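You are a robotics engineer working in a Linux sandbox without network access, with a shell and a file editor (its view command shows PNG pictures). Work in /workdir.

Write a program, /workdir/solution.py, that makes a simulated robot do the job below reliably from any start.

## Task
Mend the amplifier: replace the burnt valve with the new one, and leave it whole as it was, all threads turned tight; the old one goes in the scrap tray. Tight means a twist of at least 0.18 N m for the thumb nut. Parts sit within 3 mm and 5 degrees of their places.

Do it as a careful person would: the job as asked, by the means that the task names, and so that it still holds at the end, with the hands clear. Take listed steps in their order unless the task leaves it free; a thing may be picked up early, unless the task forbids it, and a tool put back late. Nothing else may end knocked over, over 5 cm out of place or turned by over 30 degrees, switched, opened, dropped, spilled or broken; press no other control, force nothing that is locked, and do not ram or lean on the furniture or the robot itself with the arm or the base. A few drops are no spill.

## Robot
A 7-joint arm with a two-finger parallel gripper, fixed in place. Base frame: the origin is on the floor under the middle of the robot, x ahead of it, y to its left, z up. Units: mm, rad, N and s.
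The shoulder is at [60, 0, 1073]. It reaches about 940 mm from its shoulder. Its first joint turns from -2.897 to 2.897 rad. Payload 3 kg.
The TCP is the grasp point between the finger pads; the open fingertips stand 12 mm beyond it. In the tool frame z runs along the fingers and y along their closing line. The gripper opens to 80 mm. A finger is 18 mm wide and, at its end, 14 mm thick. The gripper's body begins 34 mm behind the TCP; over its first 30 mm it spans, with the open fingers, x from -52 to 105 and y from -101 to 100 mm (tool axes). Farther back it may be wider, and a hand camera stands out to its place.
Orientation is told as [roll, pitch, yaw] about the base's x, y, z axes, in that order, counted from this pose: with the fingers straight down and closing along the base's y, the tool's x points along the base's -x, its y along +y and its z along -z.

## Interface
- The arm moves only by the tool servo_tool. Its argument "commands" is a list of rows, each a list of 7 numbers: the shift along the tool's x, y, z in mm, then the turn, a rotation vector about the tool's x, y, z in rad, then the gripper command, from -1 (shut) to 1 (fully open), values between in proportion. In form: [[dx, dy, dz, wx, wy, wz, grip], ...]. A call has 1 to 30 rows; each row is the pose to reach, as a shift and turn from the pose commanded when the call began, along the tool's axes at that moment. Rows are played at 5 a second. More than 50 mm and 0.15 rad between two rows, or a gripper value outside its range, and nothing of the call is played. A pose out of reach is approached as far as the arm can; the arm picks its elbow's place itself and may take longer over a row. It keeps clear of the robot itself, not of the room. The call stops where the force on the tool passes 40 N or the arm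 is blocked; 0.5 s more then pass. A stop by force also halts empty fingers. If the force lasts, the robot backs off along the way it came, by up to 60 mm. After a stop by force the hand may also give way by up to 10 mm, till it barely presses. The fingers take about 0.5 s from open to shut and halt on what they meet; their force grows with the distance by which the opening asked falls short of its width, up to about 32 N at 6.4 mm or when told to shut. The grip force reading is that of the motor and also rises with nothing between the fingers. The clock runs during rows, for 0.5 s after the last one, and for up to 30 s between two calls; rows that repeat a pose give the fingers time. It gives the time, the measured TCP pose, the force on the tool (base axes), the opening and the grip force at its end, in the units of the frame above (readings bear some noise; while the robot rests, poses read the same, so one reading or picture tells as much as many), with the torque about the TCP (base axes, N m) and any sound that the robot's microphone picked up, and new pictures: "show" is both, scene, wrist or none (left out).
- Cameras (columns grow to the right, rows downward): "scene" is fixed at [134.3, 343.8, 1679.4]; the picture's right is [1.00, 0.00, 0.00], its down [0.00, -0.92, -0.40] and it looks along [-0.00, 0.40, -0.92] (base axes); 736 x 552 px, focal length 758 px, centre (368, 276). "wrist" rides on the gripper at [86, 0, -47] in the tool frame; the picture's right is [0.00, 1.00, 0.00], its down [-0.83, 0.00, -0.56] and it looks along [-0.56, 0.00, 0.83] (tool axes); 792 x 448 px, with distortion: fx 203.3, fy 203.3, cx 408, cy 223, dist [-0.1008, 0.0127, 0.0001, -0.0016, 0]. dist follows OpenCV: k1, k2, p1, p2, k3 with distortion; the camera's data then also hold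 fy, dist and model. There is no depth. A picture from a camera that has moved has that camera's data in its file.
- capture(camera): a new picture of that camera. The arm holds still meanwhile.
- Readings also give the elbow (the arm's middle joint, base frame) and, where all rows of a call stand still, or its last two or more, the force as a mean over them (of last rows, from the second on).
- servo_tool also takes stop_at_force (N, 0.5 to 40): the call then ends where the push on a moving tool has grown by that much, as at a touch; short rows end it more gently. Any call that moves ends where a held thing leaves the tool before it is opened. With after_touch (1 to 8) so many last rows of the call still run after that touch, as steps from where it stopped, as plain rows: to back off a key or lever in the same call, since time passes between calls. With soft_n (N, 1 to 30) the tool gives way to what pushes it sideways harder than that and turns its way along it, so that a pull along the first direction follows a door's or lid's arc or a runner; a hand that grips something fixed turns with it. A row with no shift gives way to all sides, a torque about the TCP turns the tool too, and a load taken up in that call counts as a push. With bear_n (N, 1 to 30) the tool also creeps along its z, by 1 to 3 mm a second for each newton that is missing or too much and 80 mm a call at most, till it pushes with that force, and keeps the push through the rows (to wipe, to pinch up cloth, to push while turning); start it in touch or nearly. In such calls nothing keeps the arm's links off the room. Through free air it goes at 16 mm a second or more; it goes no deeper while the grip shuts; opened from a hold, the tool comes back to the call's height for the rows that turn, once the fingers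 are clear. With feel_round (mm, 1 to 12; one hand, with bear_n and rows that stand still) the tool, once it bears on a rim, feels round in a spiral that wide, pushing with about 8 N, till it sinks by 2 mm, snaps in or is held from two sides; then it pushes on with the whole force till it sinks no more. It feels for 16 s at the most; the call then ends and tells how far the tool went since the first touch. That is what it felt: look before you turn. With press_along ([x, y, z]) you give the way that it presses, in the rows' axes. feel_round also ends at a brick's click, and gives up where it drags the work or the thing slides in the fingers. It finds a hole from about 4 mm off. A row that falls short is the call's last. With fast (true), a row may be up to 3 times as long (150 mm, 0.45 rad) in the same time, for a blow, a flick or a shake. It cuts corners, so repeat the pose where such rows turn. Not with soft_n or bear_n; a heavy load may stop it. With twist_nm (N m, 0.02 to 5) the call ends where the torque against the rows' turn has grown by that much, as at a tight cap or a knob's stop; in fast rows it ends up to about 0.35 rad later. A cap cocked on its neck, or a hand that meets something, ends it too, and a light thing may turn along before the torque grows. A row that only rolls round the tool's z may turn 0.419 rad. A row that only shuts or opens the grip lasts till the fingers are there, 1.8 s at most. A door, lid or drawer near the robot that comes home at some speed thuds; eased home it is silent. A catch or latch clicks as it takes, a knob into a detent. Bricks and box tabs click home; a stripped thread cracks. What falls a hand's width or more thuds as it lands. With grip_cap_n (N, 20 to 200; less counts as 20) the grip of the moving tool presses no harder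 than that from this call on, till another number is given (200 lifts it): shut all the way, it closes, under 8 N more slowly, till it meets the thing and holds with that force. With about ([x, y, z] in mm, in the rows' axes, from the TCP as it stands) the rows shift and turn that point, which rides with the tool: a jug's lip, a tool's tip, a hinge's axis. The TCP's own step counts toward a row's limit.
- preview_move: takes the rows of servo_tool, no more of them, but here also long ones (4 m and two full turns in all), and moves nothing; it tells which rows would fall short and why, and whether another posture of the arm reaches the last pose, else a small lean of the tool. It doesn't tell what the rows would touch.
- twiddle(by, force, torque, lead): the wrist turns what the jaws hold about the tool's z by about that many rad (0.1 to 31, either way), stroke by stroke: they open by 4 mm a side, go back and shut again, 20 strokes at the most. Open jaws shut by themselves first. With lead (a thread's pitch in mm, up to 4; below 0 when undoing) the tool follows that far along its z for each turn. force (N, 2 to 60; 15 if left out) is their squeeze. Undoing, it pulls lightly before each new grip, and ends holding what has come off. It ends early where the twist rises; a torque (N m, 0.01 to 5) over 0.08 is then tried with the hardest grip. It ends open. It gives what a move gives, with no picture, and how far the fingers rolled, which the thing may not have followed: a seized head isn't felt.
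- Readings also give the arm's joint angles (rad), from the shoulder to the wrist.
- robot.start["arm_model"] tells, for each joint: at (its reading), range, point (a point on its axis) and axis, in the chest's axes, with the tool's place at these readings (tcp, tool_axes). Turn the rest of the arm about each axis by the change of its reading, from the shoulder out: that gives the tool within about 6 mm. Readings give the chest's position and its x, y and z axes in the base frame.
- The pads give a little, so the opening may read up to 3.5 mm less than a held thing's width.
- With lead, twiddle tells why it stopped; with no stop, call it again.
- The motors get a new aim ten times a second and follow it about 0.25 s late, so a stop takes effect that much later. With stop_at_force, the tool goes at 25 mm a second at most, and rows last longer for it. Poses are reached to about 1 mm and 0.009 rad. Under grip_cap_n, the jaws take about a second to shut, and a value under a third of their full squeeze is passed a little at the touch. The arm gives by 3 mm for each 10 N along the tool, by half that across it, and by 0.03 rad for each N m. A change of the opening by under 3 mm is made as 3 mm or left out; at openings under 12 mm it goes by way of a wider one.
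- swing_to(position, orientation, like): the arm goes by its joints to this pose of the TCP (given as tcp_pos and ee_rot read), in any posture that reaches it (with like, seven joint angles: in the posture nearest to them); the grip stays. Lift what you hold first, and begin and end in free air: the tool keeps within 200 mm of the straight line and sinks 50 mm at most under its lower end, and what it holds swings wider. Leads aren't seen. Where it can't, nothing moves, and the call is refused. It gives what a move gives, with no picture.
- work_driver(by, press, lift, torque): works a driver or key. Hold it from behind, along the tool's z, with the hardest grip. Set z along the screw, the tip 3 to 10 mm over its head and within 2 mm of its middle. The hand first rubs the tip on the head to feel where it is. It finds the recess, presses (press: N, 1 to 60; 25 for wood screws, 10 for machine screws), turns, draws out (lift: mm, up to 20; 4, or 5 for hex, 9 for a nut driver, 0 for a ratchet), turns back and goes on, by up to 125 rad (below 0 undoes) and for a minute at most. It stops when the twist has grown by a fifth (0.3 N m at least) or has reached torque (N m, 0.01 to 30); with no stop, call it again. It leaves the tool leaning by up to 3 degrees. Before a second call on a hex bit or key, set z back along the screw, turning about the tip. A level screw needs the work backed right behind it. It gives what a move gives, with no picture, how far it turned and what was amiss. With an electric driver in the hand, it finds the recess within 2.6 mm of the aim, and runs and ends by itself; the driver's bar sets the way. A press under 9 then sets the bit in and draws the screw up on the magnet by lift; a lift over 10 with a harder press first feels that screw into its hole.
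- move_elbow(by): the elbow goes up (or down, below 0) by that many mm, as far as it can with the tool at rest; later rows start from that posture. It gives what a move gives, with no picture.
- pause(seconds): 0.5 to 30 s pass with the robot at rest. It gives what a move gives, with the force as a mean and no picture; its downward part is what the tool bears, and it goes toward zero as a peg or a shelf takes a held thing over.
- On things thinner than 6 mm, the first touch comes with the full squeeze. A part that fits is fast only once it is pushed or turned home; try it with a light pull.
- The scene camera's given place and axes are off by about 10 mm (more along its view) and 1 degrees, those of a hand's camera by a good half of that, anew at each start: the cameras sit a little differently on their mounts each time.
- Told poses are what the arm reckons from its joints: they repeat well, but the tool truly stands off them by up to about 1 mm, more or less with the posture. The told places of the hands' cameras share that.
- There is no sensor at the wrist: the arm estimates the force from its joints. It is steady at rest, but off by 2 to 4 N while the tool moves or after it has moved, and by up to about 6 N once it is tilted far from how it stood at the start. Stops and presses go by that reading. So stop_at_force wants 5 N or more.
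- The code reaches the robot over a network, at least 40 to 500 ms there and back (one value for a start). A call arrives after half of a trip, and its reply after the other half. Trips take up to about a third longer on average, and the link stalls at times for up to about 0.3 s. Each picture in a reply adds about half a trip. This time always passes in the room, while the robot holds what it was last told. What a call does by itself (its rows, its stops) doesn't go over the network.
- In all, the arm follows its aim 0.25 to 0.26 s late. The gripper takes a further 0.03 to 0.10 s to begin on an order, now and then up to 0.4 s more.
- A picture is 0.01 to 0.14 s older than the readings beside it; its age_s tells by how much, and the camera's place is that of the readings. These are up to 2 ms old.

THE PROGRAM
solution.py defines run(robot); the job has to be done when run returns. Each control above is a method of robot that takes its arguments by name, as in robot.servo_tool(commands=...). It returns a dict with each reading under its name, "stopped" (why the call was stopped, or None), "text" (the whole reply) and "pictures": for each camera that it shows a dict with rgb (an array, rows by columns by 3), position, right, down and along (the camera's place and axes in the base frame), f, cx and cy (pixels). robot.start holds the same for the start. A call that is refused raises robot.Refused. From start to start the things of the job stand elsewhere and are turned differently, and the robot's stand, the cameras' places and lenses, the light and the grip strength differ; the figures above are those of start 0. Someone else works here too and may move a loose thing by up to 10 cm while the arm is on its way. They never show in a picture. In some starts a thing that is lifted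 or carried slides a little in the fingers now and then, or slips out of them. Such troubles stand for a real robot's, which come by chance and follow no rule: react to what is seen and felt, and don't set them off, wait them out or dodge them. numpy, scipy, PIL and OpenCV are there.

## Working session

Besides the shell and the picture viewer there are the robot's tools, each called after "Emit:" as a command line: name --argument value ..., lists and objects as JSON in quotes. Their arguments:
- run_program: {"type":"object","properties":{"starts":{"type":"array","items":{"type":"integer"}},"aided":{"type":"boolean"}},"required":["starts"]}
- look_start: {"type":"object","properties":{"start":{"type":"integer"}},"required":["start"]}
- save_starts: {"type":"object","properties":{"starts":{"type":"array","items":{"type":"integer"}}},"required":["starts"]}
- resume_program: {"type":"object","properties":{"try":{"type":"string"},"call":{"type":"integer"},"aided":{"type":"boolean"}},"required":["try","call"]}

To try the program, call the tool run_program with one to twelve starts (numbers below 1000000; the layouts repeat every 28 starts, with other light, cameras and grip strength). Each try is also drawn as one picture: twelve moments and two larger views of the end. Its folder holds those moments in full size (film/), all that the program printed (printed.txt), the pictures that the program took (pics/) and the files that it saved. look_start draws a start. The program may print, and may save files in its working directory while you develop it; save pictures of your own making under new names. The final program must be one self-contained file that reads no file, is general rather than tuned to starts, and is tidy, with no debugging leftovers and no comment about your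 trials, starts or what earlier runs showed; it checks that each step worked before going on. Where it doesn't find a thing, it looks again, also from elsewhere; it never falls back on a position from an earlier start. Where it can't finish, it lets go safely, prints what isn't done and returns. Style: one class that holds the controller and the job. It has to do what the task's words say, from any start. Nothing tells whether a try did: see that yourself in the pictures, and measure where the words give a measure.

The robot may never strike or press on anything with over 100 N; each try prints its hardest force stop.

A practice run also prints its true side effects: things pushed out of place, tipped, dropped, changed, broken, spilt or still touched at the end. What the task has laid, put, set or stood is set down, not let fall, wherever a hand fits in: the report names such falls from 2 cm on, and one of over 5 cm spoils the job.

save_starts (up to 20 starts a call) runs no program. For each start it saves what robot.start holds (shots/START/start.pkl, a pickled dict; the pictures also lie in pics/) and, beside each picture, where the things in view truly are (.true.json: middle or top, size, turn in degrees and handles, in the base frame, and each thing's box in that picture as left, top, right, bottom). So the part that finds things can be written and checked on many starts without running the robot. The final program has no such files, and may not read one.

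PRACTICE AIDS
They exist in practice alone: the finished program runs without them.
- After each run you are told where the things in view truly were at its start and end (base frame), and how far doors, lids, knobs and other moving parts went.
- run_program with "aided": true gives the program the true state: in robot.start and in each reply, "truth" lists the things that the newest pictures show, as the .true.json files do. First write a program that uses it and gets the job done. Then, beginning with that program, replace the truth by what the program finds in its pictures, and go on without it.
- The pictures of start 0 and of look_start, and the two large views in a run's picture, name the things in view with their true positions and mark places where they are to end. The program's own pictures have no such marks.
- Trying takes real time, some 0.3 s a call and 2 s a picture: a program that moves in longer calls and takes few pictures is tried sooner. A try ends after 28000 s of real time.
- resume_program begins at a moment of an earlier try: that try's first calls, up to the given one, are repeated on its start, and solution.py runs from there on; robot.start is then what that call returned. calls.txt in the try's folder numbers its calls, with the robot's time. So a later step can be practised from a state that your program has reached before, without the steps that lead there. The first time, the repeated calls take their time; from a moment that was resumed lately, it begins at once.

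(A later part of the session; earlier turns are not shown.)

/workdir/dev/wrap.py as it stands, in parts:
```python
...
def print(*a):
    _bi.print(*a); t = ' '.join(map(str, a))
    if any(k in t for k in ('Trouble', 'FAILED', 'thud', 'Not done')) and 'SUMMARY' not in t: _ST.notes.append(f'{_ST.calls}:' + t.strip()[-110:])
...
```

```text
truly, at the start (base frame, mm): valve cage middle [174.0, 683.0, 844.0], turned -45.0 degrees; rectifier middle [148.0, 709.0, 828.0], turned -45.0 degrees; new valve middle [153.0, 517.0, 755.0], turned -73.0 degrees; thumb nut middle [174.0, 683.0, 898.0], turned -45.0 degrees; burnt valve middle [199.0, 658.0, 833.0], turned -45.0 degrees; scrap top [387.0, 536.0, 744.0], turned -45.0 degrees; machine head middle [429.0, 249.0, 764.0], turned -53.0 degrees; machine head middle [480.0, 197.0, 764.0], turned -40.0 degrees
truly, at the end (base frame, mm): valve cage middle [173.0, 683.0, 844.0], turned -45.0 degrees; rectifier middle [148.0, 709.0, 828.0], turned -45.0 degrees; new valve middle [200.0, 658.0, 833.0], turned -111.0 degrees; thumb nut middle [174.0, 683.0, 898.0], turned -85.0 degrees; burnt valve middle [381.0, 541.0, 759.0], turned -157.0 degrees; scrap top [387.0, 536.0, 744.0], turned -45.0 degrees; amplifier chassis middle [198.0, 707.0, 821.0], turned -45.0 degrees; valve holder middle [260.0, 458.0, 749.0], turned -45.0 degrees; scrap tray middle [387.0, 536.0, 755.0], turned -45.0 degrees; leaflet middle [461.0, 847.0, 873.0], turned -34.0 degrees
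pot tray [257.8,47.4,-0.4] 
   126 spot holder [220.6,-98.1,-0.3] 
   126 spot new valve [121.4,-90.5,16.7] 
   126 spot nut [285.0,-125.9,-0.0] 
   130 confirm new valve share 0.79 
   135 feel False at [95.9,-148.3,16.5] goal [95.4,-147.9,16.1] F [-0.4, 0.9, -0.9]
   138 shut_on w 26.8 F 37.6
   140 measure_load new valve share 0.84 moved [-0.2,0.0,-0.5] [0.0,-0.5,0.0] w 26.8 
140 t479 > fit_valve []
   146 measure_load new valve share 1.00 moved [0.2,0.0,0.0] [0.0,-0.3,0.0] w 26.8 
   153 feel True at [38.5,-1.2,115.7] goal [37.9,-1.1,109.9] F [-2.2, -0.9, -3.0]
   ! 163 servo_tool None ['heard: snap'] [201.3, 655.4, 849.8] 26.8
   163 push_valve True [37.9,-0.6,109.9] F [-4.2, -5.8, 10.2]
   164 let_go tool [37.9,-0.5,109.9]
165 t520 > take_cage []
165 t520 > locate ['cage']
   172 spot cage [-75.7,-125.0,-0.2] 
   176 confirm cage share 0.96 
   181 feel False at [-75.6,-124.9,77.1] goal [-75.8,-125.0,76.8] F [-1.0, -0.9, 1.7]
   182 shut_on w 54.0 F 22.8
   183 measure_load cage share 0.84 moved [0.3,0.0,-0.1] [0.0,-0.2,0.0] w 54.0 
185 t555 > fit_cage []
   186 measure_load cage share 0.84 moved [-0.1,0.0,-0.4] [0.0,-0.1,0.0] w 54.0 
   189 measure_load cage share 0.87 moved [-0.1,0.0,0.0] [0.0,0.0,0.0] w 54.0 
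   194 feel False at [-0.0,0.3,155.1] goal [-0.4,-0.1,154.6] F [-3.0, -1.3, -2.3]
   200 feel True at [-0.7,-0.6,137.4] goal [-0.4,-0.1,130.6] F [-1.8, 0.1, 1.3]
   202 settle_cage True [-0.4,0.0,134.6] goal [-0.4,-0.1,134.6]
   203 let_go tool [-0.2,-0.2,133.4]
204 t594 > take_nut []
204 t594 > locate ['nut']
   209 spot nut [284.8,-125.9,-0.0] 
   212 confirm nut share 1.00 
   217 feel False at [284.7,-126.1,17.4] goal [284.8,-125.9,17.0] F [-0.4, -0.7, -1.7]
   219 shut_on w 25.1 F 37.5
220 t627 > fit_nut []
   224 measure_load nut share 0.84 moved [0.6,0.0,-0.8] [0.0,-0.1,0.0] w 25.1 
   230 feel True at [0.1,0.3,171.9] goal [-0.4,0.3,166.1] F [0.8, -0.6, -1.0]
   231 twiddle [-0.0,-0.0,171.0] ('', 12.497) w 39.3
   234 twiddle [0.3,-0.1,166.6] ('', 12.497) w 39.5
   240 twiddle [0.7,-0.3,168.0] ('', 12.497) w 40.3
   ! 246 twiddle the twist at the wrist rose to the torque asked for [] [174.9, 682.2, 908.3] 39.0
   246 twiddle [0.3,-0.4,168.4] ('the twist at the wrist rose to the torque asked for', 1.257) w 39.0
246 t828 > tighten_nut []
   270 stroke mean -0.163 max -0.095
   295 stroke mean 0.244 max 0.323
END calls 297 time 889.2 cpu 86 side -35 [1.08,0.65,0.17,2.06,2.53,1.01,0.16]

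SUMMARY [] fitted ['cage', 'new valve', 'nut'] True

start 124: the program ran to its end; ended at 1002 s after 360 calls; force stops 0; side effects: none; picture: runs/085_start124/film.png
truly, at the start (base frame, mm): valve cage middle [506.0, -209.0, 844.0], turned -135.0 degrees; rectifier middle [532.0, -184.0, 828.0], turned -135.0 degrees; new valve middle [453.0, -134.0, 755.0], turned -28.0 degrees; thumb nut middle [506.0, -209.0, 898.0], turned -135.0 degrees; burnt valve middle [481.0, -235.0, 833.0], turned -135.0 degrees; scrap top [359.0, -423.0, 744.0], turned -135.0 degrees; amplifier chassis middle [531.0, -234.0, 821.0], turned -135.0 degrees; valve holder middle [281.0, -296.0, 749.0], turned -135.0 degrees
truly, at the end (base frame, mm): valve cage middle [506.0, -209.0, 844.0], turned -135.0 degrees; rectifier middle [531.0, -184.0, 828.0], turned -135.0 degrees; new valve middle [480.0, -235.0, 833.0], turned 37.0 degrees; thumb nut middle [506.0, -209.0, 898.0], turned 123.0 degrees; burnt valve middle [357.0, -436.0, 759.0], turned 144.0 degrees; scrap top [358.0, -422.0, 744.0], turned -135.0 degrees; amplifier chassis middle [530.0, -233.0, 821.0], turned -135.0 degrees; valve holder middle [281.0, -296.0, 749.0], turned -135.0 degrees; leaflet middle [675.0, -487.0, 873.0], turned -145.0 degrees; scrap tray middle [358.0, -422.0, 755.0], turned -135.0 degrees
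[0.3, 1.4, 2.5]
   ! 216 servo_tool None ['heard: snap'] [478.8, -234.9, 849.3] 26.8
   216 push_valve True [37.7,-1.5,109.0] F [-1.1, 3.9, 11.1]
   217 let_go tool [37.6,-1.5,109.0]
218 t636 > take_cage []
218 t636 > locate ['cage']
   225 spot cage [385.1,-124.1,-0.5] 
   229 confirm cage share 1.00 
   234 feel False at [384.8,-123.6,76.7] goal [384.8,-124.1,76.7] F [-0.3, -0.1, 1.6]
   235 shut_on w 54.0 F 21.5
   236 measure_load cage share 0.89 moved [0.1,0.0,-0.3] [0.0,-0.2,0.0] w 54.0 
238 t661 > fit_cage []
   239 measure_load cage share 0.87 moved [0.1,0.0,0.4] [0.0,0.1,0.0] w 54.0 
   244 measure_load cage share 0.87 moved [0.2,0.0,-0.3] [0.0,0.0,0.0] w 54.0 
   249 feel False at [-1.1,-0.6,155.5] goal [-0.8,-0.6,154.6] F [0.8, -0.5, -0.2]
   255 feel True at [-0.9,-0.1,134.9] goal [-0.8,-0.6,130.6] F [2.2, -0.1, 0.7]
   255 settle_cage True [-0.9,-0.1,134.9] goal [-0.8,-0.6,134.6]
   256 let_go tool [-0.9,0.1,134.9]
257 t689 > take_nut []
257 t689 > locate ['nut']
   262 spot nut [295.3,-124.1,3.7] 
   265 confirm nut share 0.97 
   267 feel False at [288.9,-122.4,17.5] goal [288.9,-122.6,17.1] F [0.0, 1.1, 1.4]
   269 shut_on w 24.8 F 21.0
270 t720 > park []
   274 feel False at [327.3,-124.5,26.5] goal [327.6,-125.0,26.7] F [1.8, -0.3, -0.1]
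   276 feel True at [328.0,-124.9,15.1] goal [327.6,-125.0,2.7] F [0.9, 0.3, 2.7]
   277 let_go tool [328.0,-124.9,15.1]
278 t736 > take_nut []
278 t736 > locate ['nut']
   282 spot nut [325.1,-124.8,-0.1] 
   285 confirm nut share 0.98 
   287 feel False at [325.0,-125.2,16.6] goal [325.0,-124.8,16.8] F [0.2, 0.9, 0.1]
   289 shut_on w 25.2 F 26.1
290 t761 > fit_nut []
   294 measure_load nut share 0.78 moved [-0.3,0.0,0.3] [0.0,-0.4,0.0] w 24.8 
   300 feel True at [0.4,-0.6,171.7] goal [0.2,-0.2,167.1] F [-0.2, 0.0, 1.0]
   301 twiddle [0.4,-0.5,169.0] ('', 12.497) w 38.8
   304 twiddle [0.6,-0.9,166.5] ('', 12.497) w 38.8
   307 twiddle [0.1,-0.6,166.4] ('', 12.497) w 39.8
   ! 310 twiddle the twist at the wrist rose to the torque asked for [] [505.8, -208.4, 908.5] 39.8
   310 twiddle [-0.1,-1.1,168.2] ('the twist at the wrist rose to the torque asked for', 1.396) w 39.8
310 t956 > tighten_nut []
   336 stroke mean 0.089 max 0.130
   358 stroke mean 0.387 max 0.512
END calls 360 time 1001.7 cpu 192 side -42 [-0.84,0.39,0.04,2.62,2.27,1.33,0.1]

SUMMARY ['45:Trouble: the nut slipped out of the fingers.', '146:Trouble: the new valve is no longer where it was.'] fitted ['cage', 'new valve', 'nut'] True

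start 125: the program ran to its end; ended at 974 s after 351 calls; force stops 0; side effects: none; picture: runs/085_start125/film.png
truly, at the start (base frame, mm): valve cage middle [103.0, 683.0, 844.0], turned -45.0 degrees; rectifier middle [78.0, 709.0, 828.0], turned -45.0 degrees; new valve middle [181.0, 455.0, 755.0], turned 149.0 degrees; thumb nut middle [103.0, 683.0, 898.0], turned -45.0 degrees; burnt valve middle [129.0, 658.0, 833.0], turned -45.0 degrees; scrap top [317.0, 536.0, 744.0], turned -45.0 degrees
truly, at the end (base frame, mm): valve cage middle [103.0, 683.0, 844.0], turned -45.0 degrees; rectifier middle [78.0, 708.0, 828.0], turned -45.0 degrees; new valve middle [129.0, 657.0, 833.0], turned -170.0 degrees; thumb nut middle [103.0, 683.0, 898.0], turned 61.0 degrees; burnt valve middle [308.0, 541.0, 759.0], turned -160.0 degrees; scrap top [317.0, 536.0, 744.0], turned -45.0 degrees; amplifier chassis middle [128.0, 707.0, 821.0], turned -45.0 degrees; scrap tray middle [317.0, 536.0, 755.0], turned -45.0 degrees; valve holder middle [227.0, 424.0, 749.0], turned -32.0 degrees; leaflet middle [461.0, 817.0, 873.0], turned -53.0 degrees
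96.0,-0.3] 
   192 spot new valve [180.6,-47.4,16.8] 
   192 spot nut [88.6,-141.5,3.5] 
   196 confirm new valve share 0.70 
   199 feel False at [180.2,-110.6,15.9] goal [180.2,-110.5,15.7] F [-2.2, -0.6, 1.7]
   200 shut_on w 26.7 F 44.6
   202 measure_load new valve share 0.91 moved [1.0,0.0,-0.9] [0.0,0.2,0.0] w 26.7 
202 t622 > fit_valve []
   208 measure_load new valve share 0.99 moved [0.6,0.0,0.0] [0.0,-0.7,0.0] w 26.7 
   215 feel True at [35.6,-2.8,114.8] goal [36.2,-2.7,108.9] F [-2.1, 0.5, 0.5]
   ! 226 servo_tool None ['heard: snap'] [127.2, 656.4, 849.2] 26.7
   226 push_valve True [35.6,-2.3,108.7] F [-4.7, -2.0, 14.7]
   227 let_go tool [35.8,-2.3,108.7]
228 t654 > take_cage []
228 t654 > locate ['cage']
   235 spot cage [-135.0,-123.7,-0.6] 
   239 confirm cage share 0.87 
   241 feel False at [-134.8,-123.3,76.7] goal [-135.1,-123.6,76.4] F [-0.3, -0.4, -0.2]
   242 shut_on w 53.9 F 27.2
   243 measure_load cage share 0.87 moved [0.6,0.0,-0.6] [0.0,-0.3,0.0] w 53.9 
245 t678 > fit_cage []
   246 measure_load cage share 0.81 moved [-0.3,0.0,-0.2] [0.0,-0.1,0.0] w 53.9 
   249 measure_load cage share 0.86 moved [0.4,0.0,0.4] [0.0,0.1,0.0] w 53.9 
   253 feel False at [-0.8,-1.2,154.5] goal [-0.8,-0.3,154.8] F [-2.6, 0.7, -2.5]
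   259 feel True at [-0.9,0.2,134.7] goal [-0.8,-0.3,130.8] F [-0.7, -2.1, -1.8]
   259 settle_cage True [-0.9,0.2,134.7] goal [-0.8,-0.3,134.8]
   260 let_go tool [-0.6,-0.1,134.5]
261 t703 > take_nut []
261 t703 > locate ['nut']
   266 spot nut [85.2,-145.8,-0.1] 
   269 confirm nut share 0.98 
   274 feel False at [84.8,-145.8,16.8] goal [84.9,-145.8,16.7] F [0.5, 0.5, -0.5]
   276 shut_on w 24.9 F 35.1
277 t728 > fit_nut []
   281 measure_load nut share 0.54 moved [1.1,0.0,-0.8] [0.0,-1.5,0.0] w 24.9 
   287 feel True at [-0.4,-0.2,171.6] goal [-0.6,0.4,166.3] F [-2.7, -3.1, 1.0]
   288 twiddle [-0.6,-0.2,169.2] ('', 12.497) w 38.9
   292 twiddle [-0.3,-0.1,166.4] ('', 12.497) w 40.0
   298 twiddle [0.1,-0.4,166.8] ('', 12.497) w 39.7
   ! 304 twiddle the twist at the wrist rose to the torque asked for [] [103.1, 683.2, 908.7] 39.7
   304 twiddle [-0.4,-0.4,168.2] ('the twist at the wrist rose to the torque asked for', 2.88) w 39.7
304 t934 > tighten_nut []
   327 stroke mean 0.147 max 0.247
   349 stroke mean 0.403 max 0.517
END calls 351 time 974.2 cpu 190 side -92 [1.7,0.67,-0.03,2.01,-2.11,1.15,-0.38]

SUMMARY ['140:Trouble: the new valve slipped out of the fingers.'] fitted ['cage', 'new valve', 'nut'] True

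start 126: the program ran to its end; ended at 860 s after 307 calls; force stops 0; side effects: none; picture: runs/085_start126/film.png
truly, at the start (base frame, mm): valve cage middle [606.0, 360.0, 844.0], turned -90.0 degrees; rectifier middle [606.0, 396.0, 828.0], turned -90.0 degrees; new valve middle [444.0, 266.0, 755.0], turned 114.0 degrees; thumb nut middle [606.0, 360.0, 898.0], turned -90.0 degrees; burnt valve middle [606.0, 324.0, 833.0], turned -90.0 degrees; scrap top [653.0, 105.0, 744.0], turned -90.0 degrees; machine head middle [479.0, -127.0, 764.0], turned -98.0 degrees; machine head middle [479.0, -200.0, 764.0], turned -85.0 degrees; machine head middle [479.0, -265.0, 764.0], turned -94.0 degrees; valve holder middle [508.0, 140.0, 749.0], turned -90.0 degrees; machine head middle [479.0, -337.0, 764.0], turned -81.0 degrees; scrap tray middle [653.0, 105.0, 755.0], turned -90.0 degrees
truly, at the end (base frame, mm): valve cage middle [606.0, 360.0, 844.0], turned -90.0 degrees; rectifier middle [606.0, 396.0, 828.0], turned -90.0 degrees; new valve middle [606.0, 324.0, 833.0], turned -136.0 degrees; thumb nut middle [606.0, 360.0, 898.0], turned -140.0 degrees; burnt valve middle [654.0, 94.0, 759.0], turned -177.0 degrees; scrap top [653.0, 105.0, 744.0], turned -90.0 degrees; amplifier chassis middle [640.0, 360.0, 821.0], turned -90.0 degrees; valve holder middle [508.0, 140.0, 749.0], turned -90.0 degrees; scrap tray middle [653.0, 105.0, 755.0], turned -90.0 degrees; leaflet middle [955.0, 302.0, 873.0], turned -91.0 degrees
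 152 spot tray [255.4,47.1,0.5] 
   152 spot holder [219.7,-97.7,-0.3] 
   152 spot new valve [274.1,-59.7,16.8] 
   152 spot nut [284.5,-124.4,-0.1] 
   156 confirm new valve share 0.80 
   158 feel False at [339.9,-60.3,16.4] goal [340.4,-59.8,15.8] F [-1.2, -0.2, 2.3]
   160 shut_on w 27.0 F 22.2
   162 measure_load new valve share 0.77 moved [-0.7,0.0,-0.5] [0.0,-0.3,0.0] w 27.0 
162 t506 > fit_valve []
   168 measure_load new valve share 0.99 moved [-1.7,0.0,0.7] [0.0,3.7,0.0] w 27.0 
   176 feel True at [37.2,-0.8,121.1] goal [37.2,-0.9,116.1] F [-1.6, -0.3, 2.0]
   ! 185 servo_tool None ['heard: snap'] [605.6, 323.2, 855.9] 27.0
   185 push_valve True [36.8,-0.3,115.7] F [-2.1, 0.3, 13.5]
   186 let_go tool [36.7,-0.4,115.6]
187 t540 > take_cage []
187 t540 > locate ['cage']
   194 spot cage [-74.6,-124.4,-0.1] 
   198 confirm cage share 0.96 
   200 feel False at [-75.2,-124.0,76.8] goal [-74.8,-124.2,76.8] F [-1.0, -1.0, 1.1]
   201 shut_on w 53.9 F 19.3
   202 measure_load cage share 0.96 moved [0.2,0.0,0.2] [0.0,-0.1,0.0] w 53.9 
204 t566 > fit_cage []
   205 measure_load cage share 0.96 moved [-0.1,0.0,-0.2] [0.0,-0.1,0.0] w 53.9 
   208 measure_load cage share 0.94 moved [0.5,0.0,0.4] [0.0,-0.0,0.0] w 53.9 
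   213 feel False at [-0.3,0.1,155.8] goal [-0.8,-0.1,154.8] F [-0.4, -0.8, -1.7]
   219 feel True at [-0.6,0.2,137.2] goal [-0.8,-0.1,130.8] F [-2.6, -0.5, 1.6]
   221 settle_cage True [-0.6,0.2,134.6] goal [-0.8,-0.1,134.8]
   222 let_go tool [-0.8,0.4,132.4]
223 t600 > take_nut []
223 t600 > locate ['nut']
   228 spot nut [284.6,-124.3,0.1] 
   231 confirm nut share 1.00 
   234 feel False at [284.8,-124.2,17.2] goal [284.8,-124.4,17.0] F [-1.2, -1.4, 0.6]
   236 shut_on w 24.9 F 20.2
237 t629 > fit_nut []
   241 measure_load nut share 0.80 moved [0.2,0.0,-0.0] [0.0,-0.8,0.0] w 24.9 
   245 feel True at [0.2,-0.1,171.6] goal [0.0,-0.0,166.7] F [-1.6, -0.3, 2.0]
   246 twiddle [-0.0,0.2,170.8] ('', 12.497) w 38.9
   250 twiddle [0.2,-0.0,166.1] ('', 12.497) w 38.9
   254 twiddle [0.8,-0.5,166.2] ('', 12.497) w 38.9
   ! 257 twiddle the twist at the wrist rose to the torque asked for [] [605.8, 360.0, 908.3] 38.9
   257 twiddle [-0.0,-0.1,168.1] ('the twist at the wrist rose to the torque asked for', 0.209) w 38.9
257 t811 > tighten_nut []
   280 stroke mean -0.017 max 0.045
   305 stroke mean 0.215 max 0.280
END calls 307 time 859.9 cpu 123 side -35 [0.25,0.58,0.14,2.19,2.49,1.09,0.16]

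SUMMARY [] fitted ['cage', 'new valve', 'nut'] True

start 127: the program ran to its end; ended at 855 s after 318 calls; force stops 0; side effects: none; picture: runs/085_start127/film.png
truly, at the start (base frame, mm): valve cage middle [139.0, 577.0, 844.0], turned -45.0 degrees; rectifier middle [113.0, 602.0, 828.0], turned -45.0 degrees; new valve middle [34.0, 539.0, 755.0], turned -118.0 degrees; thumb nut middle [139.0, 577.0, 898.0], turned -45.0 degrees; burnt valve middle [164.0, 552.0, 833.0], turned -45.0 degrees; scrap top [352.0, 430.0, 744.0], turned -45.0 degrees; scrap tray middle [352.0, 430.0, 755.0], turned -45.0 degrees; valve holder middle [225.0, 352.0, 749.0], turned -45.0 degrees; leaflet middle [414.0, 679.0, 873.0], turned -44.0 degrees; amplifier chassis middle [163.0, 601.0, 821.0], turned -45.0 degrees
truly, at the end (base frame, mm): valve cage middle [138.0, 577.0, 844.0], turned -45.0 degrees; rectifier middle [113.0, 602.0, 828.0], turned -45.0 degrees; new valve middle [164.0, 551.0, 833.0], turned -112.0 degrees; thumb nut middle [138.0, 577.0, 898.0], turned 69.0 degrees; burnt valve middle [352.0, 428.0, 759.0], turned -157.0 degrees; scrap top [352.0, 430.0, 744.0], turned -45.0 degrees; amplifier chassis middle [163.0, 601.0, 821.0], turned -45.0 degrees; leaflet middle [414.0, 679.0, 873.0], turned -44.0 degrees; valve holder middle [225.0, 352.0, 749.0], turned -45.0 degrees; scrap tray middle [352.0, 430.0, 755.0], turned -45.0 degrees
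ge None
   153 spot tray [256.7,46.9,-0.1] 
   153 spot holder [220.3,-98.3,-0.4] 
   153 spot new valve [-116.0,-145.8,16.7] 
   153 spot nut [84.5,-145.8,-0.0] 
   157 confirm new valve share 0.81 
   162 feel False at [-52.2,-146.5,16.5] goal [-52.9,-146.2,15.9] F [2.5, 0.6, -0.1]
   164 shut_on w 26.9 F 32.4
   166 measure_load new valve share 0.80 moved [-0.5,0.0,-0.7] [0.0,-0.6,0.0] w 26.9 
166 t506 > fit_valve []
   172 measure_load new valve share 0.95 moved [1.2,0.0,-0.2] [0.0,2.7,0.0] w 26.9 
   179 feel True at [38.2,-1.2,114.4] goal [37.9,-1.0,108.8] F [3.7, -0.4, -0.4]
   ! 186 servo_tool None ['heard: snap'] [164.3, 549.9, 849.0] 26.9
   186 push_valve True [37.9,-0.8,109.0] F [2.8, -2.5, 8.6]
   187 let_go tool [38.0,-1.0,108.9]
188 t536 > take_cage []
188 t536 > locate ['cage']
   195 spot cage [384.6,-104.6,-0.4] 
   200 confirm cage share 0.88 
   205 feel False at [384.6,-104.3,77.0] goal [384.8,-104.7,76.8] F [2.4, 1.1, -0.8]
   206 shut_on w 53.8 F 19.3
   207 measure_load cage share 0.80 moved [0.3,0.0,-0.4] [0.0,-0.4,0.0] w 53.8 
209 t567 > fit_cage []
   210 measure_load cage share 0.89 moved [0.0,0.0,-0.0] [0.0,0.1,0.0] w 53.8 
   213 measure_load cage share 0.85 moved [-0.1,0.0,-0.0] [0.0,0.0,0.0] w 53.8 
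   215 feel False at [-0.2,-0.1,155.0] goal [0.0,-0.3,154.7] F [2.9, 0.9, -3.9]
   221 feel True at [0.2,-0.2,134.7] goal [0.0,-0.3,130.7] F [1.6, 1.5, -0.8]
   221 settle_cage True [0.2,-0.2,134.7] goal [0.0,-0.3,134.7]
   222 let_go tool [0.2,-0.2,134.7]
223 t591 > take_nut []
223 t591 > locate ['nut']
   230 spot nut [84.6,-145.6,-0.2] 
   235 confirm nut share 1.00 
   240 feel False at [84.7,-145.7,16.9] goal [84.6,-145.6,16.7] F [3.0, 1.7, -1.4]
   242 shut_on w 25.4 F 31.8
243 t624 > fit_nut []
   247 measure_load nut share 0.59 moved [1.4,0.0,-1.5] [0.0,-1.2,0.0] w 25.4 
   254 feel True at [0.3,-0.0,170.9] goal [-0.7,0.5,164.9] F [1.5, -1.9, 1.0]
   255 twiddle [0.1,-0.0,168.5] ('', 12.497) w 39.8
   259 twiddle [0.2,0.0,165.8] ('', 12.497) w 39.8
   264 twiddle [1.0,-0.4,166.2] ('', 12.497) w 40.2
   ! 270 twiddle the twist at the wrist rose to the torque asked for [] [138.1, 576.6, 907.5] 38.6
   270 twiddle [0.5,-0.4,167.5] ('the twist at the wrist rose to the torque asked for', 0.646) w 38.6
270 t812 > tighten_nut []
   294 stroke mean -0.017 max 0.017
   316 stroke mean 0.248 max 0.305
END calls 318 time 854.9 cpu 128 side -35 [1.06,0.47,0.15,2.44,2.57,1.19,0.07]

SUMMARY [] fitted ['cage', 'new valve', 'nut'] True

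start 128: the program ran to its end; ended at 1594 s after 525 calls; force stops 1, the hardest at 40 N; side effects: va valve on the floor; picture: runs/085_start128/film.png
truly, at the start (base frame, mm): valve cage middle [90.0, 656.0, 844.0], turned 0.0 degrees; rectifier middle [54.0, 656.0, 828.0], turned 0.0 degrees; new valve middle [149.0, 535.0, 755.0], turned -15.0 degrees; thumb nut middle [90.0, 656.0, 898.0], turned 0.0 degrees; burnt valve middle [126.0, 656.0, 833.0], turned 0.0 degrees; scrap top [345.0, 703.0, 744.0], turned 0.0 degrees; valve holder middle [310.0, 558.0, 749.0], turned 0.0 degrees
truly, at the end (base frame, mm): valve cage middle [-5.0, 532.0, 786.0], turned -90.0 degrees; rectifier middle [54.0, 656.0, 828.0], turned 0.0 degrees; thumb nut middle [375.0, 530.0, 748.0], turned -98.0 degrees; burnt valve middle [356.0, 715.0, 759.0], turned 37.0 degrees; scrap top [345.0, 703.0, 744.0], turned 0.0 degrees; scrap tray middle [345.0, 703.0, 755.0], turned 0.0 degrees; leaflet middle [243.0, 991.0, 873.0], turned 9.0 degrees; valve holder middle [310.0, 558.0, 749.0], turned 0.0 degrees; amplifier chassis middle [90.0, 690.0, 821.0], turned 0.0 degrees; machine head middle [577.0, 529.0, 764.0], turned -8.0 degrees; machine head middle [650.0, 529.0, 764.0], turned 5.0 degrees
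 holder [219.6,-98.2,-0.1] 
   421 spot new valve None
   421 spot nut [284.6,-125.4,-0.1] 
421 t1271 > search []
421 t1271 > locate ['new valve']
   425 spot new valve None
   431 spot new valve None
   433 spot new valve None
   435 spot new valve None
   438 spot new valve None
   441 spot new valve None
   444 spot new valve [288.6,54.2,16.9] 
   450 spot new valve None
Trouble: the new valve was not found.
450 t1368 > recover []
452 t1373 > survey []
   457 spot cage [-95.9,-123.9,0.3] 
   457 spot tray [255.5,47.1,0.1] 
   457 spot holder [219.7,-98.3,-0.1] 
   457 spot new valve None
   457 spot nut [284.7,-125.4,-0.2] 
457 t1379 > search []
457 t1379 > locate ['new valve']
   461 spot new valve None
   465 spot new valve None
   467 spot new valve None
   469 spot new valve None
   472 spot new valve None
   475 spot new valve None
   478 spot new valve [288.4,54.5,16.9] 
   484 spot new valve None
Trouble: the new valve was not found.
484 t1474 > recover []
486 t1478 > survey []
   491 spot cage [-95.7,-124.1,0.4] 
   491 spot tray [255.6,47.2,0.1] 
   491 spot holder [219.8,-98.3,-0.1] 
   491 spot new valve None
   491 spot nut [284.8,-125.4,-0.2] 
491 t1485 > search []
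491 t1485 > locate ['new valve']
   495 spot new valve None
   499 spot new valve None
   501 spot new valve None
   503 spot new valve None
   506 spot new valve None
   509 spot new valve [289.4,67.4,16.9] 
   514 spot new valve None
   517 spot new valve [288.4,54.6,16.9] 
   523 spot new valve None
Trouble: the new valve was not found.
Not done: the new valve is not fitted, the cage is not fitted, the nut is not fitted
END calls 525 time 1594.0 cpu 702 side -42 [1.2,0.73,0.02,1.91,1.83,1.26,0.48]

SUMMARY ['51:Trouble: the arm was stopped on its way.', '127:Trouble: the new valve is no longer where it was.', "128:! 128 servo_tool None ['heard: thud, thud'] [150.6, 534.7, 806.5] 52.8", '160:Trouble: the new valve was not found.', '194:Trouble: the new valve was not found.', '228:Trouble: the new valve was not found.', '262:Trouble: the new valve was not found.', '298:Trouble: the new valve was not found.', '337:Trouble: the new valve was not found.', '378:Trouble: the new valve was not found.', '414:Trouble: the new valve was not found.', '450:Trouble: the new valve was not found.', '484:Trouble: the new valve was not found.', '523:Trouble: the new valve was not found.', '525:Not done: the new valve is not fitted, the cage is not fitted, the nut is not fitted'] fitted [] True

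start 129: the program ran to its end; ended at 923 s after 308 calls; force stops 0; side effects: none; picture: runs/085_start129/film.png
truly, at the start (base frame, mm): valve cage middle [310.0, -556.0, 844.0], turned 180.0 degrees; rectifier middle [346.0, -556.0, 828.0], turned -180.0 degrees; new valve middle [89.0, -559.0, 755.0], turned 133.0 degrees; thumb nut middle [310.0, -556.0, 898.0], turned -180.0 degrees; burnt valve middle [274.0, -556.0, 833.0], turned -180.0 degrees; scrap top [232.0, -432.0, 744.0], turned -2.0 degrees; scrap tray middle [232.0, -432.0, 755.0], turned -2.0 degrees; amplifier chassis middle [310.0, -591.0, 821.0], turned -180.0 degrees; valve holder middle [90.0, -458.0, 749.0], turned 180.0 degrees
truly, at the end (base frame, mm): valve cage middle [310.0, -556.0, 844.0], turned -180.0 degrees; rectifier middle [346.0, -556.0, 828.0], turned 180.0 degrees; new valve middle [274.0, -556.0, 833.0], turned 135.0 degrees; thumb nut middle [310.0, -556.0, 898.0], turned -94.0 degrees; burnt valve middle [216.0, -443.0, 759.0], turned -126.0 degrees; scrap top [232.0, -432.0, 744.0], turned -2.0 degrees; amplifier chassis middle [310.0, -590.0, 821.0], turned 180.0 degrees; scrap tray middle [232.0, -432.0, 755.0], turned -2.0 degrees; valve holder middle [90.0, -458.0, 749.0], turned 180.0 degrees; leaflet middle [184.0, -877.0, 873.0], turned 173.0 degrees
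t cage None
   151 spot tray [75.6,-125.1,-0.1] 
   151 spot holder [219.1,-102.3,-0.2] 
   151 spot new valve [249.5,43.4,16.7] 
   151 spot nut [284.2,-125.4,-0.1] 
   155 confirm new valve share 0.73 
   157 feel False at [250.0,-19.6,16.0] goal [250.2,-19.7,16.2] F [1.7, -0.8, 1.1]
   158 shut_on w 26.9 F 32.5
   160 measure_load new valve share 0.91 moved [-0.3,0.0,-1.1] [0.0,-0.2,0.0] w 26.9 
160 t557 > fit_valve []
   166 measure_load new valve share 0.98 moved [0.4,0.0,0.8] [0.0,-0.0,0.0] w 26.9 
   173 feel True at [37.4,-0.6,114.5] goal [37.5,-0.6,108.8] F [0.3, 1.7, 1.7]
   ! 182 servo_tool None ['heard: snap'] [272.7, -555.8, 848.9] 26.9
   182 push_valve True [36.9,0.1,109.1] F [0.1, 5.7, 13.7]
   183 let_go tool [37.0,0.0,109.1]
184 t590 > take_cage []
184 t590 > locate ['cage']
   191 spot cage [-135.2,-124.7,-0.4] 
   195 confirm cage share 0.92 
   200 feel False at [-135.0,-124.6,76.5] goal [-135.2,-124.7,76.5] F [1.7, -0.4, 1.1]
   201 shut_on w 53.9 F 20.7
   202 measure_load cage share 0.91 moved [0.2,0.0,-1.0] [0.0,-0.2,0.0] w 53.9 
204 t619 > fit_cage []
   205 measure_load cage share 0.86 moved [-0.1,0.0,-0.2] [0.0,0.0,0.0] w 53.9 
   208 measure_load cage share 0.89 moved [-0.3,0.0,0.5] [0.0,0.0,0.0] w 53.9 
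   211 feel False at [0.2,-0.5,153.9] goal [0.4,-0.0,154.4] F [1.9, 0.4, -0.3]
   218 feel True at [0.6,0.1,134.4] goal [0.4,-0.0,130.4] F [1.4, 0.2, 1.3]
   218 settle_cage True [0.6,0.1,134.4] goal [0.4,-0.0,134.4]
   219 let_go tool [0.6,0.1,134.4]
220 t646 > take_nut []
220 t646 > locate ['nut']
   225 spot nut [284.5,-125.6,-0.1] 
   228 confirm nut share 1.00 
   232 feel False at [284.2,-125.4,17.5] goal [284.5,-125.8,16.9] F [1.2, -0.3, 1.7]
   234 shut_on w 25.0 F 24.2
235 t676 > fit_nut []
   239 measure_load nut share 0.57 moved [2.6,0.0,-1.6] [0.0,-1.2,0.0] w 25.0 
   245 feel True at [-1.0,1.6,172.2] goal [-1.8,2.0,165.6] F [-0.6, 4.4, 1.7]
   246 twiddle [0.1,0.2,170.4] ('', 12.497) w 38.8
   252 twiddle [0.4,-0.2,167.9] ('', 12.497) w 39.8
   255 twiddle [0.5,-0.3,166.4] ('', 12.497) w 38.8
   ! 258 twiddle the twist at the wrist rose to the torque asked for [] [309.5, -555.7, 908.0] 39.0
   258 twiddle [0.1,0.1,168.2] ('the twist at the wrist rose to the torque asked for', 1.885) w 39.0
258 t872 > tighten_nut []
   281 stroke mean -0.006 max 0.053
   306 stroke mean 0.233 max 0.540
END calls 308 time 923.1 cpu 114 side -42 [-1.48,0.52,0.1,2.31,2.43,1.16,0.16]

SUMMARY [] fitted ['cage', 'new valve', 'nut'] True

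start 130: the program ran to its end; ended at 860 s after 284 calls; force stops 0; side effects: none; picture: runs/085_start130/film.png
truly, at the start (base frame, mm): valve cage middle [606.0, 260.0, 844.0], turned -90.0 degrees; rectifier middle [606.0, 296.0, 828.0], turned -90.0 degrees; new valve middle [420.0, 11.0, 755.0], turned 65.0 degrees; thumb nut middle [606.0, 260.0, 898.0], turned -90.0 degrees; burnt valve middle [606.0, 224.0, 833.0], turned -90.0 degrees; scrap top [653.0, 5.0, 744.0], turned -90.0 degrees
truly, at the end (base frame, mm): valve cage middle [606.0, 260.0, 844.0], turned -90.0 degrees; rectifier middle [606.0, 296.0, 828.0], turned -90.0 degrees; new valve middle [606.0, 224.0, 833.0], turned -121.0 degrees; thumb nut middle [606.0, 260.0, 898.0], turned 106.0 degrees; burnt valve middle [652.0, -6.0, 759.0], turned 158.0 degrees; scrap top [653.0, 5.0, 744.0], turned -90.0 degrees; amplifier chassis middle [640.0, 260.0, 821.0], turned -90.0 degrees; leaflet middle [863.0, 213.0, 873.0], turned -92.0 degrees; valve holder middle [508.0, 40.0, 749.0], turned -90.0 degrees; scrap tray middle [653.0, 5.0, 755.0], turned -90.0 degrees
e
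   126 spot tray [255.5,48.6,0.1] 
   126 spot holder [219.7,-97.8,-0.3] 
   126 spot new valve [276.8,-149.9,16.8] 
   126 spot nut [84.6,-145.4,-0.1] 
   130 confirm new valve share 0.75 
   132 feel False at [239.0,-200.7,15.5] goal [238.9,-200.2,15.6] F [-2.5, 1.6, 0.6]
   133 shut_on w 26.6 F 37.5
   135 measure_load new valve share 0.92 moved [0.4,0.0,-1.2] [0.0,-0.7,0.0] w 26.6 
135 t464 > fit_valve []
   141 measure_load new valve share 0.97 moved [-4.7,0.0,1.7] [0.0,-0.0,0.0] w 26.6 
   146 feel True at [37.7,-0.9,120.4] goal [38.4,-0.5,114.2] F [-6.5, 1.3, 0.8]
   ! 155 servo_tool None ['heard: snap'] [605.5, 222.3, 855.0] 26.6
   155 push_valve True [37.8,-0.7,114.2] F [-8.2, 2.4, 11.5]
   156 let_go tool [37.7,-0.8,114.2]
157 t494 > take_cage []
157 t494 > locate ['cage']
   164 spot cage [-75.3,-125.5,-0.3] 
   168 confirm cage share 0.91 
   173 feel False at [-75.6,-124.8,76.5] goal [-75.4,-125.4,76.8] F [-2.9, -0.9, 2.8]
   176 shut_on w 54.0 F 22.7
   177 measure_load cage share 0.82 moved [0.6,0.0,-0.3] [0.0,-0.2,0.0] w 54.0 
179 t522 > fit_cage []
   180 measure_load cage share 0.88 moved [0.0,0.0,-0.0] [0.0,-0.0,0.0] w 54.0 
   183 measure_load cage share 0.88 moved [-0.3,0.0,0.4] [0.0,-0.2,0.0] w 54.0 
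   188 feel False at [-1.2,-0.2,154.3] goal [-0.6,-0.1,154.6] F [-2.4, -0.5, -1.6]
   194 feel True at [-0.5,0.2,134.5] goal [-0.6,-0.1,130.6] F [-1.9, -0.1, 0.9]
   194 settle_cage True [-0.5,0.2,134.5] goal [-0.6,-0.1,134.6]
   195 let_go tool [-0.5,0.2,134.5]
196 t548 > take_nut []
196 t548 > locate ['nut']
   201 spot nut [84.5,-145.5,-0.1] 
   204 confirm nut share 1.00 
   209 feel False at [85.0,-145.7,16.8] goal [84.5,-145.6,16.7] F [-1.2, 0.7, 0.9]
   211 shut_on w 25.2 F 26.2
212 t577 > fit_nut []
   216 measure_load nut share 0.87 moved [0.4,0.0,-0.5] [0.0,-0.6,0.0] w 25.2 
   222 feel True at [0.3,-0.1,171.8] goal [-0.1,0.1,166.5] F [-1.4, -1.3, -0.2]
   223 twiddle [0.5,-0.2,169.5] ('', 12.497) w 39.6
   226 twiddle [0.3,0.2,166.1] ('', 12.497) w 40.3
   229 twiddle [0.5,-0.3,166.1] ('', 12.497) w 38.9
   ! 235 twiddle the twist at the wrist rose to the torque asked for [] [605.6, 259.2, 908.0] 38.9
   235 twiddle [0.9,-0.6,167.2] ('the twist at the wrist rose to the torque asked for', 12.078) w 38.9
235 t817 > tighten_nut []
   258 stroke mean 0.022 max 0.053
   282 stroke mean 0.290 max 0.427
END calls 284 time 860.2 cpu 89 side -42 [0.1,0.51,0.11,2.34,2.45,1.16,0.15]

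SUMMARY [] fitted ['cage', 'new valve', 'nut'] True

start 131: the program ran to its end; ended at 1996 s after 842 calls; force stops 0; side effects: none; picture: runs/085_start131/film.png
truly, at the start (base frame, mm): valve cage middle [139.0, 648.0, 844.0], turned -45.0 degrees; rectifier middle [113.0, 673.0, 828.0], turned -45.0 degrees; new valve middle [302.0, 329.0, 755.0], turned 164.0 degrees; thumb nut middle [139.0, 648.0, 898.0], turned -45.0 degrees; burnt valve middle [164.0, 622.0, 833.0], turned -45.0 degrees; scrap top [352.0, 501.0, 744.0], turned -45.0 degrees; machine head middle [393.0, 214.0, 764.0], turned -53.0 degrees; machine head middle [445.0, 162.0, 764.0], turned -40.0 degrees; machine head middle [490.0, 116.0, 764.0], turned -49.0 degrees; valve holder middle [269.0, 372.0, 749.0], turned -19.0 degrees; machine head middle [542.0, 65.0, 764.0], turned -36.0 degrees; scrap tray middle [352.0, 501.0, 755.0], turned -45.0 degrees
truly, at the end (base frame, mm): valve cage middle [-45.0, 655.0, 786.0], turned -135.0 degrees; rectifier middle [113.0, 673.0, 828.0], turned -45.0 degrees; new valve middle [302.0, 329.0, 755.0], turned 164.0 degrees; thumb nut middle [167.0, 442.0, 748.0], turned 76.0 degrees; burnt valve middle [355.0, 490.0, 759.0], turned -135.0 degrees; scrap top [352.0, 501.0, 744.0], turned -45.0 degrees; amplifier chassis middle [163.0, 672.0, 821.0], turned -45.0 degrees
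1,75.8] goal [-135.8,-124.3,76.5] F [-0.8, 0.6, 0.8]
   759 shut_on w 54.0 F 18.5
   760 measure_load cage share 0.89 moved [0.2,0.0,-0.8] [0.0,-0.3,0.0] w 54.0 
762 t1830 > park []
   764 feel False at [-135.2,-123.6,89.0] goal [-135.0,-124.4,88.3] F [0.2, 0.6, -1.4]
   766 feel True at [-135.1,-124.3,76.6] goal [-135.0,-124.4,64.3] F [0.3, 0.7, 2.0]
   767 let_go tool [-135.2,-124.3,76.6]
768 t1842 > take_valve []
768 t1842 > locate ['new valve']
   774 spot new valve [324.4,-66.4,16.8] 
   774 spot cage [-110.9,-157.1,-0.2] 
   774 spot tray [254.8,47.1,0.3] 
   774 spot holder [286.8,-102.6,-0.3] 
   774 spot new valve [324.4,-66.3,16.8] 
   774 spot nut [165.0,-125.2,-0.1] 
774 t1852 > take_cage []
774 t1852 > locate ['cage']
   778 spot cage [-135.4,-124.7,-0.4] 
   782 spot cage [-135.6,-124.8,-0.6] 
   786 confirm cage share 0.97 
   791 feel False at [-135.6,-124.5,76.1] goal [-135.7,-124.8,76.4] F [0.2, 0.7, 0.3]
   792 shut_on w 53.8 F 18.7
   793 measure_load cage share 0.91 moved [0.2,0.0,-0.9] [0.0,-0.3,0.0] w 53.8 
795 t1903 > park []
   797 feel False at [-134.9,-125.1,87.7] goal [-135.0,-124.6,87.7] F [0.1, 1.4, -1.5]
   800 feel True at [-135.1,-125.0,75.6] goal [-135.0,-124.6,63.7] F [-0.4, 1.5, 1.1]
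   801 let_go tool [-135.1,-125.0,75.6]
802 t1916 > take_valve []
802 t1916 > locate ['new valve']
   808 spot new valve [324.5,-66.2,16.9] 
   808 spot cage [-110.7,-157.4,-0.2] 
   808 spot tray [254.8,47.3,0.2] 
   808 spot holder [287.0,-102.6,-0.2] 
   808 spot new valve [324.5,-66.2,16.9] 
   808 spot nut [159.6,-125.4,3.6] 
808 t1925 > take_cage []
808 t1925 > locate ['cage']
   812 spot cage [-135.5,-125.1,-0.5] 
   816 spot cage [-135.3,-125.3,-0.7] 
   820 confirm cage share 0.93 
   823 feel False at [-135.4,-125.5,75.8] goal [-135.5,-125.2,76.5] F [0.0, 1.7, 0.2]
   828 shut_on w 53.8 F 18.5
   829 measure_load cage share 0.86 moved [0.6,0.0,-0.9] [0.0,-0.3,0.0] w 53.8 
831 t1978 > park []
   836 feel False at [-135.1,-123.3,87.8] goal [-135.0,-123.8,88.2] F [-0.2, 1.0, -0.8]
   838 feel True at [-135.4,-124.0,76.8] goal [-135.0,-123.8,64.2] F [-1.3, 0.7, 0.4]
   839 let_go tool [-135.4,-124.0,76.8]
Not done: the new valve is not fitted, the cage is not fitted, the nut is not fitted
END calls 842 time 1996.3 cpu 711 side -92 [1.65,0.6,-0.04,2.14,-2.18,1.17,-0.31]

SUMMARY ['199:Trouble: the cage is no longer where it was.', '842:Not done: the new valve is not fitted, the cage is not fitted, the nut is not fitted'] fitted [] True
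```

```bash
cd /workdir
sed -n '/^4[0-9] t.* > park/,/^13[0-9] t/p' runs/085_start128/printed.txt | cut -c1-210 | head -75; sed -n 46,56p runs/085_start128/calls.txt; grep -v " ok " /tmp/t1 | cut -c1-220; wc -l /tmp/t1
```

```text
49 t250 > park []
   ! 51 swing_to the force on the tool passed its limit at 40 N (the readings are from after the stop); the commanded pose is now the measured one [] [158.1, 619.4, 904.1] 24.9
Trouble: the arm was stopped on its way.
51 t258 > recover []
   53 measure_load nut share 0.61 moved [-0.0,0.0,-0.0] [0.0,-1.4,0.0] w 24.9 
53 t261 > park []
   55 feel False at [284.6,-124.7,28.3] goal [285.0,-125.0,29.0] F [0.1, -0.2, 0.9]
   57 feel True at [284.9,-125.4,17.5] goal [285.0,-125.0,5.0] F [1.2, 0.1, 0.3]
   58 let_go tool [284.9,-125.4,17.5]
59 t277 > survey []
   63 spot tray [255.7,46.7,0.1] 
   63 spot holder [219.8,-98.4,-0.1] 
   63 spot new valve [31.4,-157.7,16.8] 
   63 spot nut [284.7,-125.6,-0.1] 
63 t282 > take_cage []
   67 confirm cage share 0.94 
   72 feel False at [0.3,0.2,134.6] goal [0.3,-0.3,134.3] F [1.1, -1.4, -0.5]
   73 shut_on w 54.0 F 26.3
   74 measure_load cage share 0.90 moved [0.4,0.0,-1.1] [0.0,-0.2,0.0] w 54.0 
76 t314 > park []
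   79 feel False at [-94.7,-125.0,88.1] goal [-95.0,-124.5,88.2] F [1.5, 1.2, -1.1]
   82 feel True at [-95.3,-124.3,76.4] goal [-95.0,-124.5,64.2] F [1.1, 0.4, 0.9]
   83 let_go tool [-95.1,-124.7,76.3]
84 t331 > pull_valve []
84 t331 > survey []
   89 spot cage [-96.0,-123.6,0.4] 
   89 spot tray [255.2,47.4,0.2] 
   89 spot holder [219.2,-97.9,0.2] 
   89 spot new valve [31.1,-157.5,17.0] 
   89 spot nut [284.1,-125.0,-0.0] 
   98 feel False at [36.2,-1.2,112.5] goal [36.0,-0.3,112.0] F [5.7, -1.4, 2.6]
   102 shut_on w 26.8 F 42.3
   103 measure_load burnt valve share 0.98 moved [-0.0,0.0,-0.1] [0.0,-0.4,0.0] w 26.8 
   ! 104 servo_tool None ['heard: pop'] [125.5, 655.8, 877.3] 26.8
105 t373 > scrap_valve []
   106 measure_load burnt valve share 0.95 moved [-0.0,0.0,-0.1] [0.0,-0.1,0.0] w 26.8 
   111 confirm tray share 0.76 
   112 feel False at [284.2,46.9,34.5] goal [284.7,47.3,34.2] F [0.4, -0.4, -1.3]
   114 feel True at [284.9,47.5,20.1] goal [284.7,47.3,10.2] F [1.2, 0.9, 1.8]
   115 let_go tool [284.6,47.4,19.5]
   117 confirm tray share 0.75 
117 t395 > take_valve []
117 t395 > locate ['new valve']
   123 spot new valve [32.7,-158.6,16.9] 
   123 spot cage [-96.1,-124.0,0.2] 
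   123 spot tray [257.5,47.3,-0.4] 
   123 spot holder [220.7,-98.3,-0.4] 
   123 spot new valve [31.6,-157.8,16.8] 
   123 spot nut [284.1,-126.1,-0.1] 
Trouble: the new valve is no longer where it was.
127 t430 > recover []
   ! 128 servo_tool None ['heard: thud, thud'] [150.6, 534.7, 806.5] 52.8
129 t433 > survey []
   133 spot cage [-95.3,-124.4,0.5] 
   133 spot tray [255.8,47.6,0.2] 
   133 spot holder [219.9,-98.0,0.4] 
   133 spot new valve None
   133 spot nut [284.9,-125.2,0.2] 
133 t437 > search []
46 224.9 s servo_tool
47 226.8 s servo_tool
48 249.8 s twiddle
49 250.5 s servo_tool
50 255.3 s servo_tool
51 258.0 s swing_to
52 260.8 s servo_tool
53 260.8 s capture
54 267.4 s swing_to
55 269.7 s servo_tool
56 272.7 s servo_tool
    short 0.029 [ 2.86  0.44 -1.79  2.41  0.34  0.97  1.94] ['fit_valve', 'travel', 'cross_to', 'move', 'play']
    short 0.045 [ 0.23  0.51  1.22  2.32  2.32 -0.58 -2.72] ['fit_valve', 'travel', 'cross_to', 'move', 'play']
    short 0.109 [-0.78  0.18  0.05  2.82 -1.73  0.09  2.08] ['take_valve', 'descend_on', 'arrive', 'move', 'play']
    short 0.103 [-0.84  0.18  0.11  2.82 -1.73  0.1   2.08] ['take_valve', 'descend_on', 'arrive', 'move', 'play']
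    short 0.098 [-0.9   0.18  0.17  2.82 -1.73  0.11  2.08] ['take_valve', 'descend_on', 'arrive', 'move', 'play']
    short 0.093 [-0.95  0.18  0.22  2.82 -1.73  0.12  2.08] ['take_valve', 'descend_on', 'arrive', 'move', 'play']
9 FAIL RuntimeError('the arm could not reach its goal') ['mend', 'attempt', 'take_valve', 'descend_on', 'descend_on', 'arrive'] calls 62 looks 10 worst (1.8, ['scrap_valve', 'lay_down', 'let_go']) az -35 steps 7 cpu 16 [
12 FAIL RuntimeError('there is no free way to a pose') ['mend', 'attempt', 'take_valve', 'descend_on', 'descend_on', 'travel'] calls 57 looks 9 worst (1.8, ['scrap_valve', 'lay_down', 'let_go']) az -42 steps 7 cpu 21 [(3
    short 0.065 [ 2.08 -0.06 -0.98  2.51 -0.24  0.72  2.08] ['fit_valve', 'travel', 'cross_to', 'move', 'play']
91 /tmp/t1
```

```bash
cd /workdir; grep -n "spot cage\|> take_\|> lay_valve\|> slide\|Trouble" runs/085_start131/printed.txt | cut -c1-100 | head -32; grep -h "spot cage None" runs/085*/printed.txt | wc -l; for d in runs/085*; do python - $d <<'E'
import sys,re,numpy as np
t=open(sys.argv[1]+'/printed.txt').read(); p=[tuple(map(float,m)) for m in re.findall(r'spot cage \[(.*?),(.*?),(.*?)\]',t)]
print(sys.argv[1][-3:], sorted({(round(x/5)*5,round(y/5)*5) for x,y,z in p}))
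E
done
```

```text
24:63 t285 > take_cage []
35:   88 spot cage [-136.5,-124.0,-0.6] 
51:116 t384 > take_valve []
54:   121 spot cage [-110.1,-155.5,-0.2] 
59:121 t392 > take_cage []
61:   125 spot cage [-136.0,-123.9,-0.2] 
62:   129 spot cage [-135.8,-124.0,-0.5] 
71:147 t450 > take_valve []
74:   153 spot cage [-110.8,-156.1,-0.2] 
79:153 t459 > take_cage []
81:   157 spot cage [-135.4,-124.0,-0.4] 
82:   161 spot cage [-135.3,-124.0,-0.5] 
91:181 t522 > take_valve []
94:   187 spot cage [-111.3,-156.4,-0.2] 
99:187 t531 > take_cage []
101:   191 spot cage [-135.9,-124.9,-0.4] 
102:   195 spot cage [-135.6,-125.0,-0.6] 
103:Trouble: the cage is no longer where it was.
106:   205 spot cage [-75.2,-113.1,-0.1] 
111:205 t580 > take_cage []
113:   209 spot cage [-75.3,-113.7,-0.5] 
122:233 t643 > take_valve []
125:   239 spot cage [-111.0,-155.8,-0.2] 
130:239 t651 > take_cage []
132:   243 spot cage [-135.9,-123.9,-0.4] 
133:   247 spot cage [-135.6,-124.0,-0.6] 
142:267 t720 > take_valve []
145:   273 spot cage [-110.7,-156.1,-0.2] 
150:273 t728 > take_cage []
152:   277 spot cage [-135.1,-124.2,-0.5] 
153:   281 spot cage [-134.9,-124.4,-0.6] 
162:300 t796 > take_valve []
15
120 [(-115, -125)]
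121 [(-80, -125), (-75, -125)]
122 [(-75, -125)]
123 [(-75, -125)]
124 [(385, -125)]
125 [(-135, -125)]
126 [(-75, -125)]
127 [(385, -105)]
128 [(-95, -125)]
129 [(-140, -125), (-135, -125)]
130 [(-75, -125)]
131 [(-135, -125), (-115, -155), (-110, -155), (-75, -115)]
```

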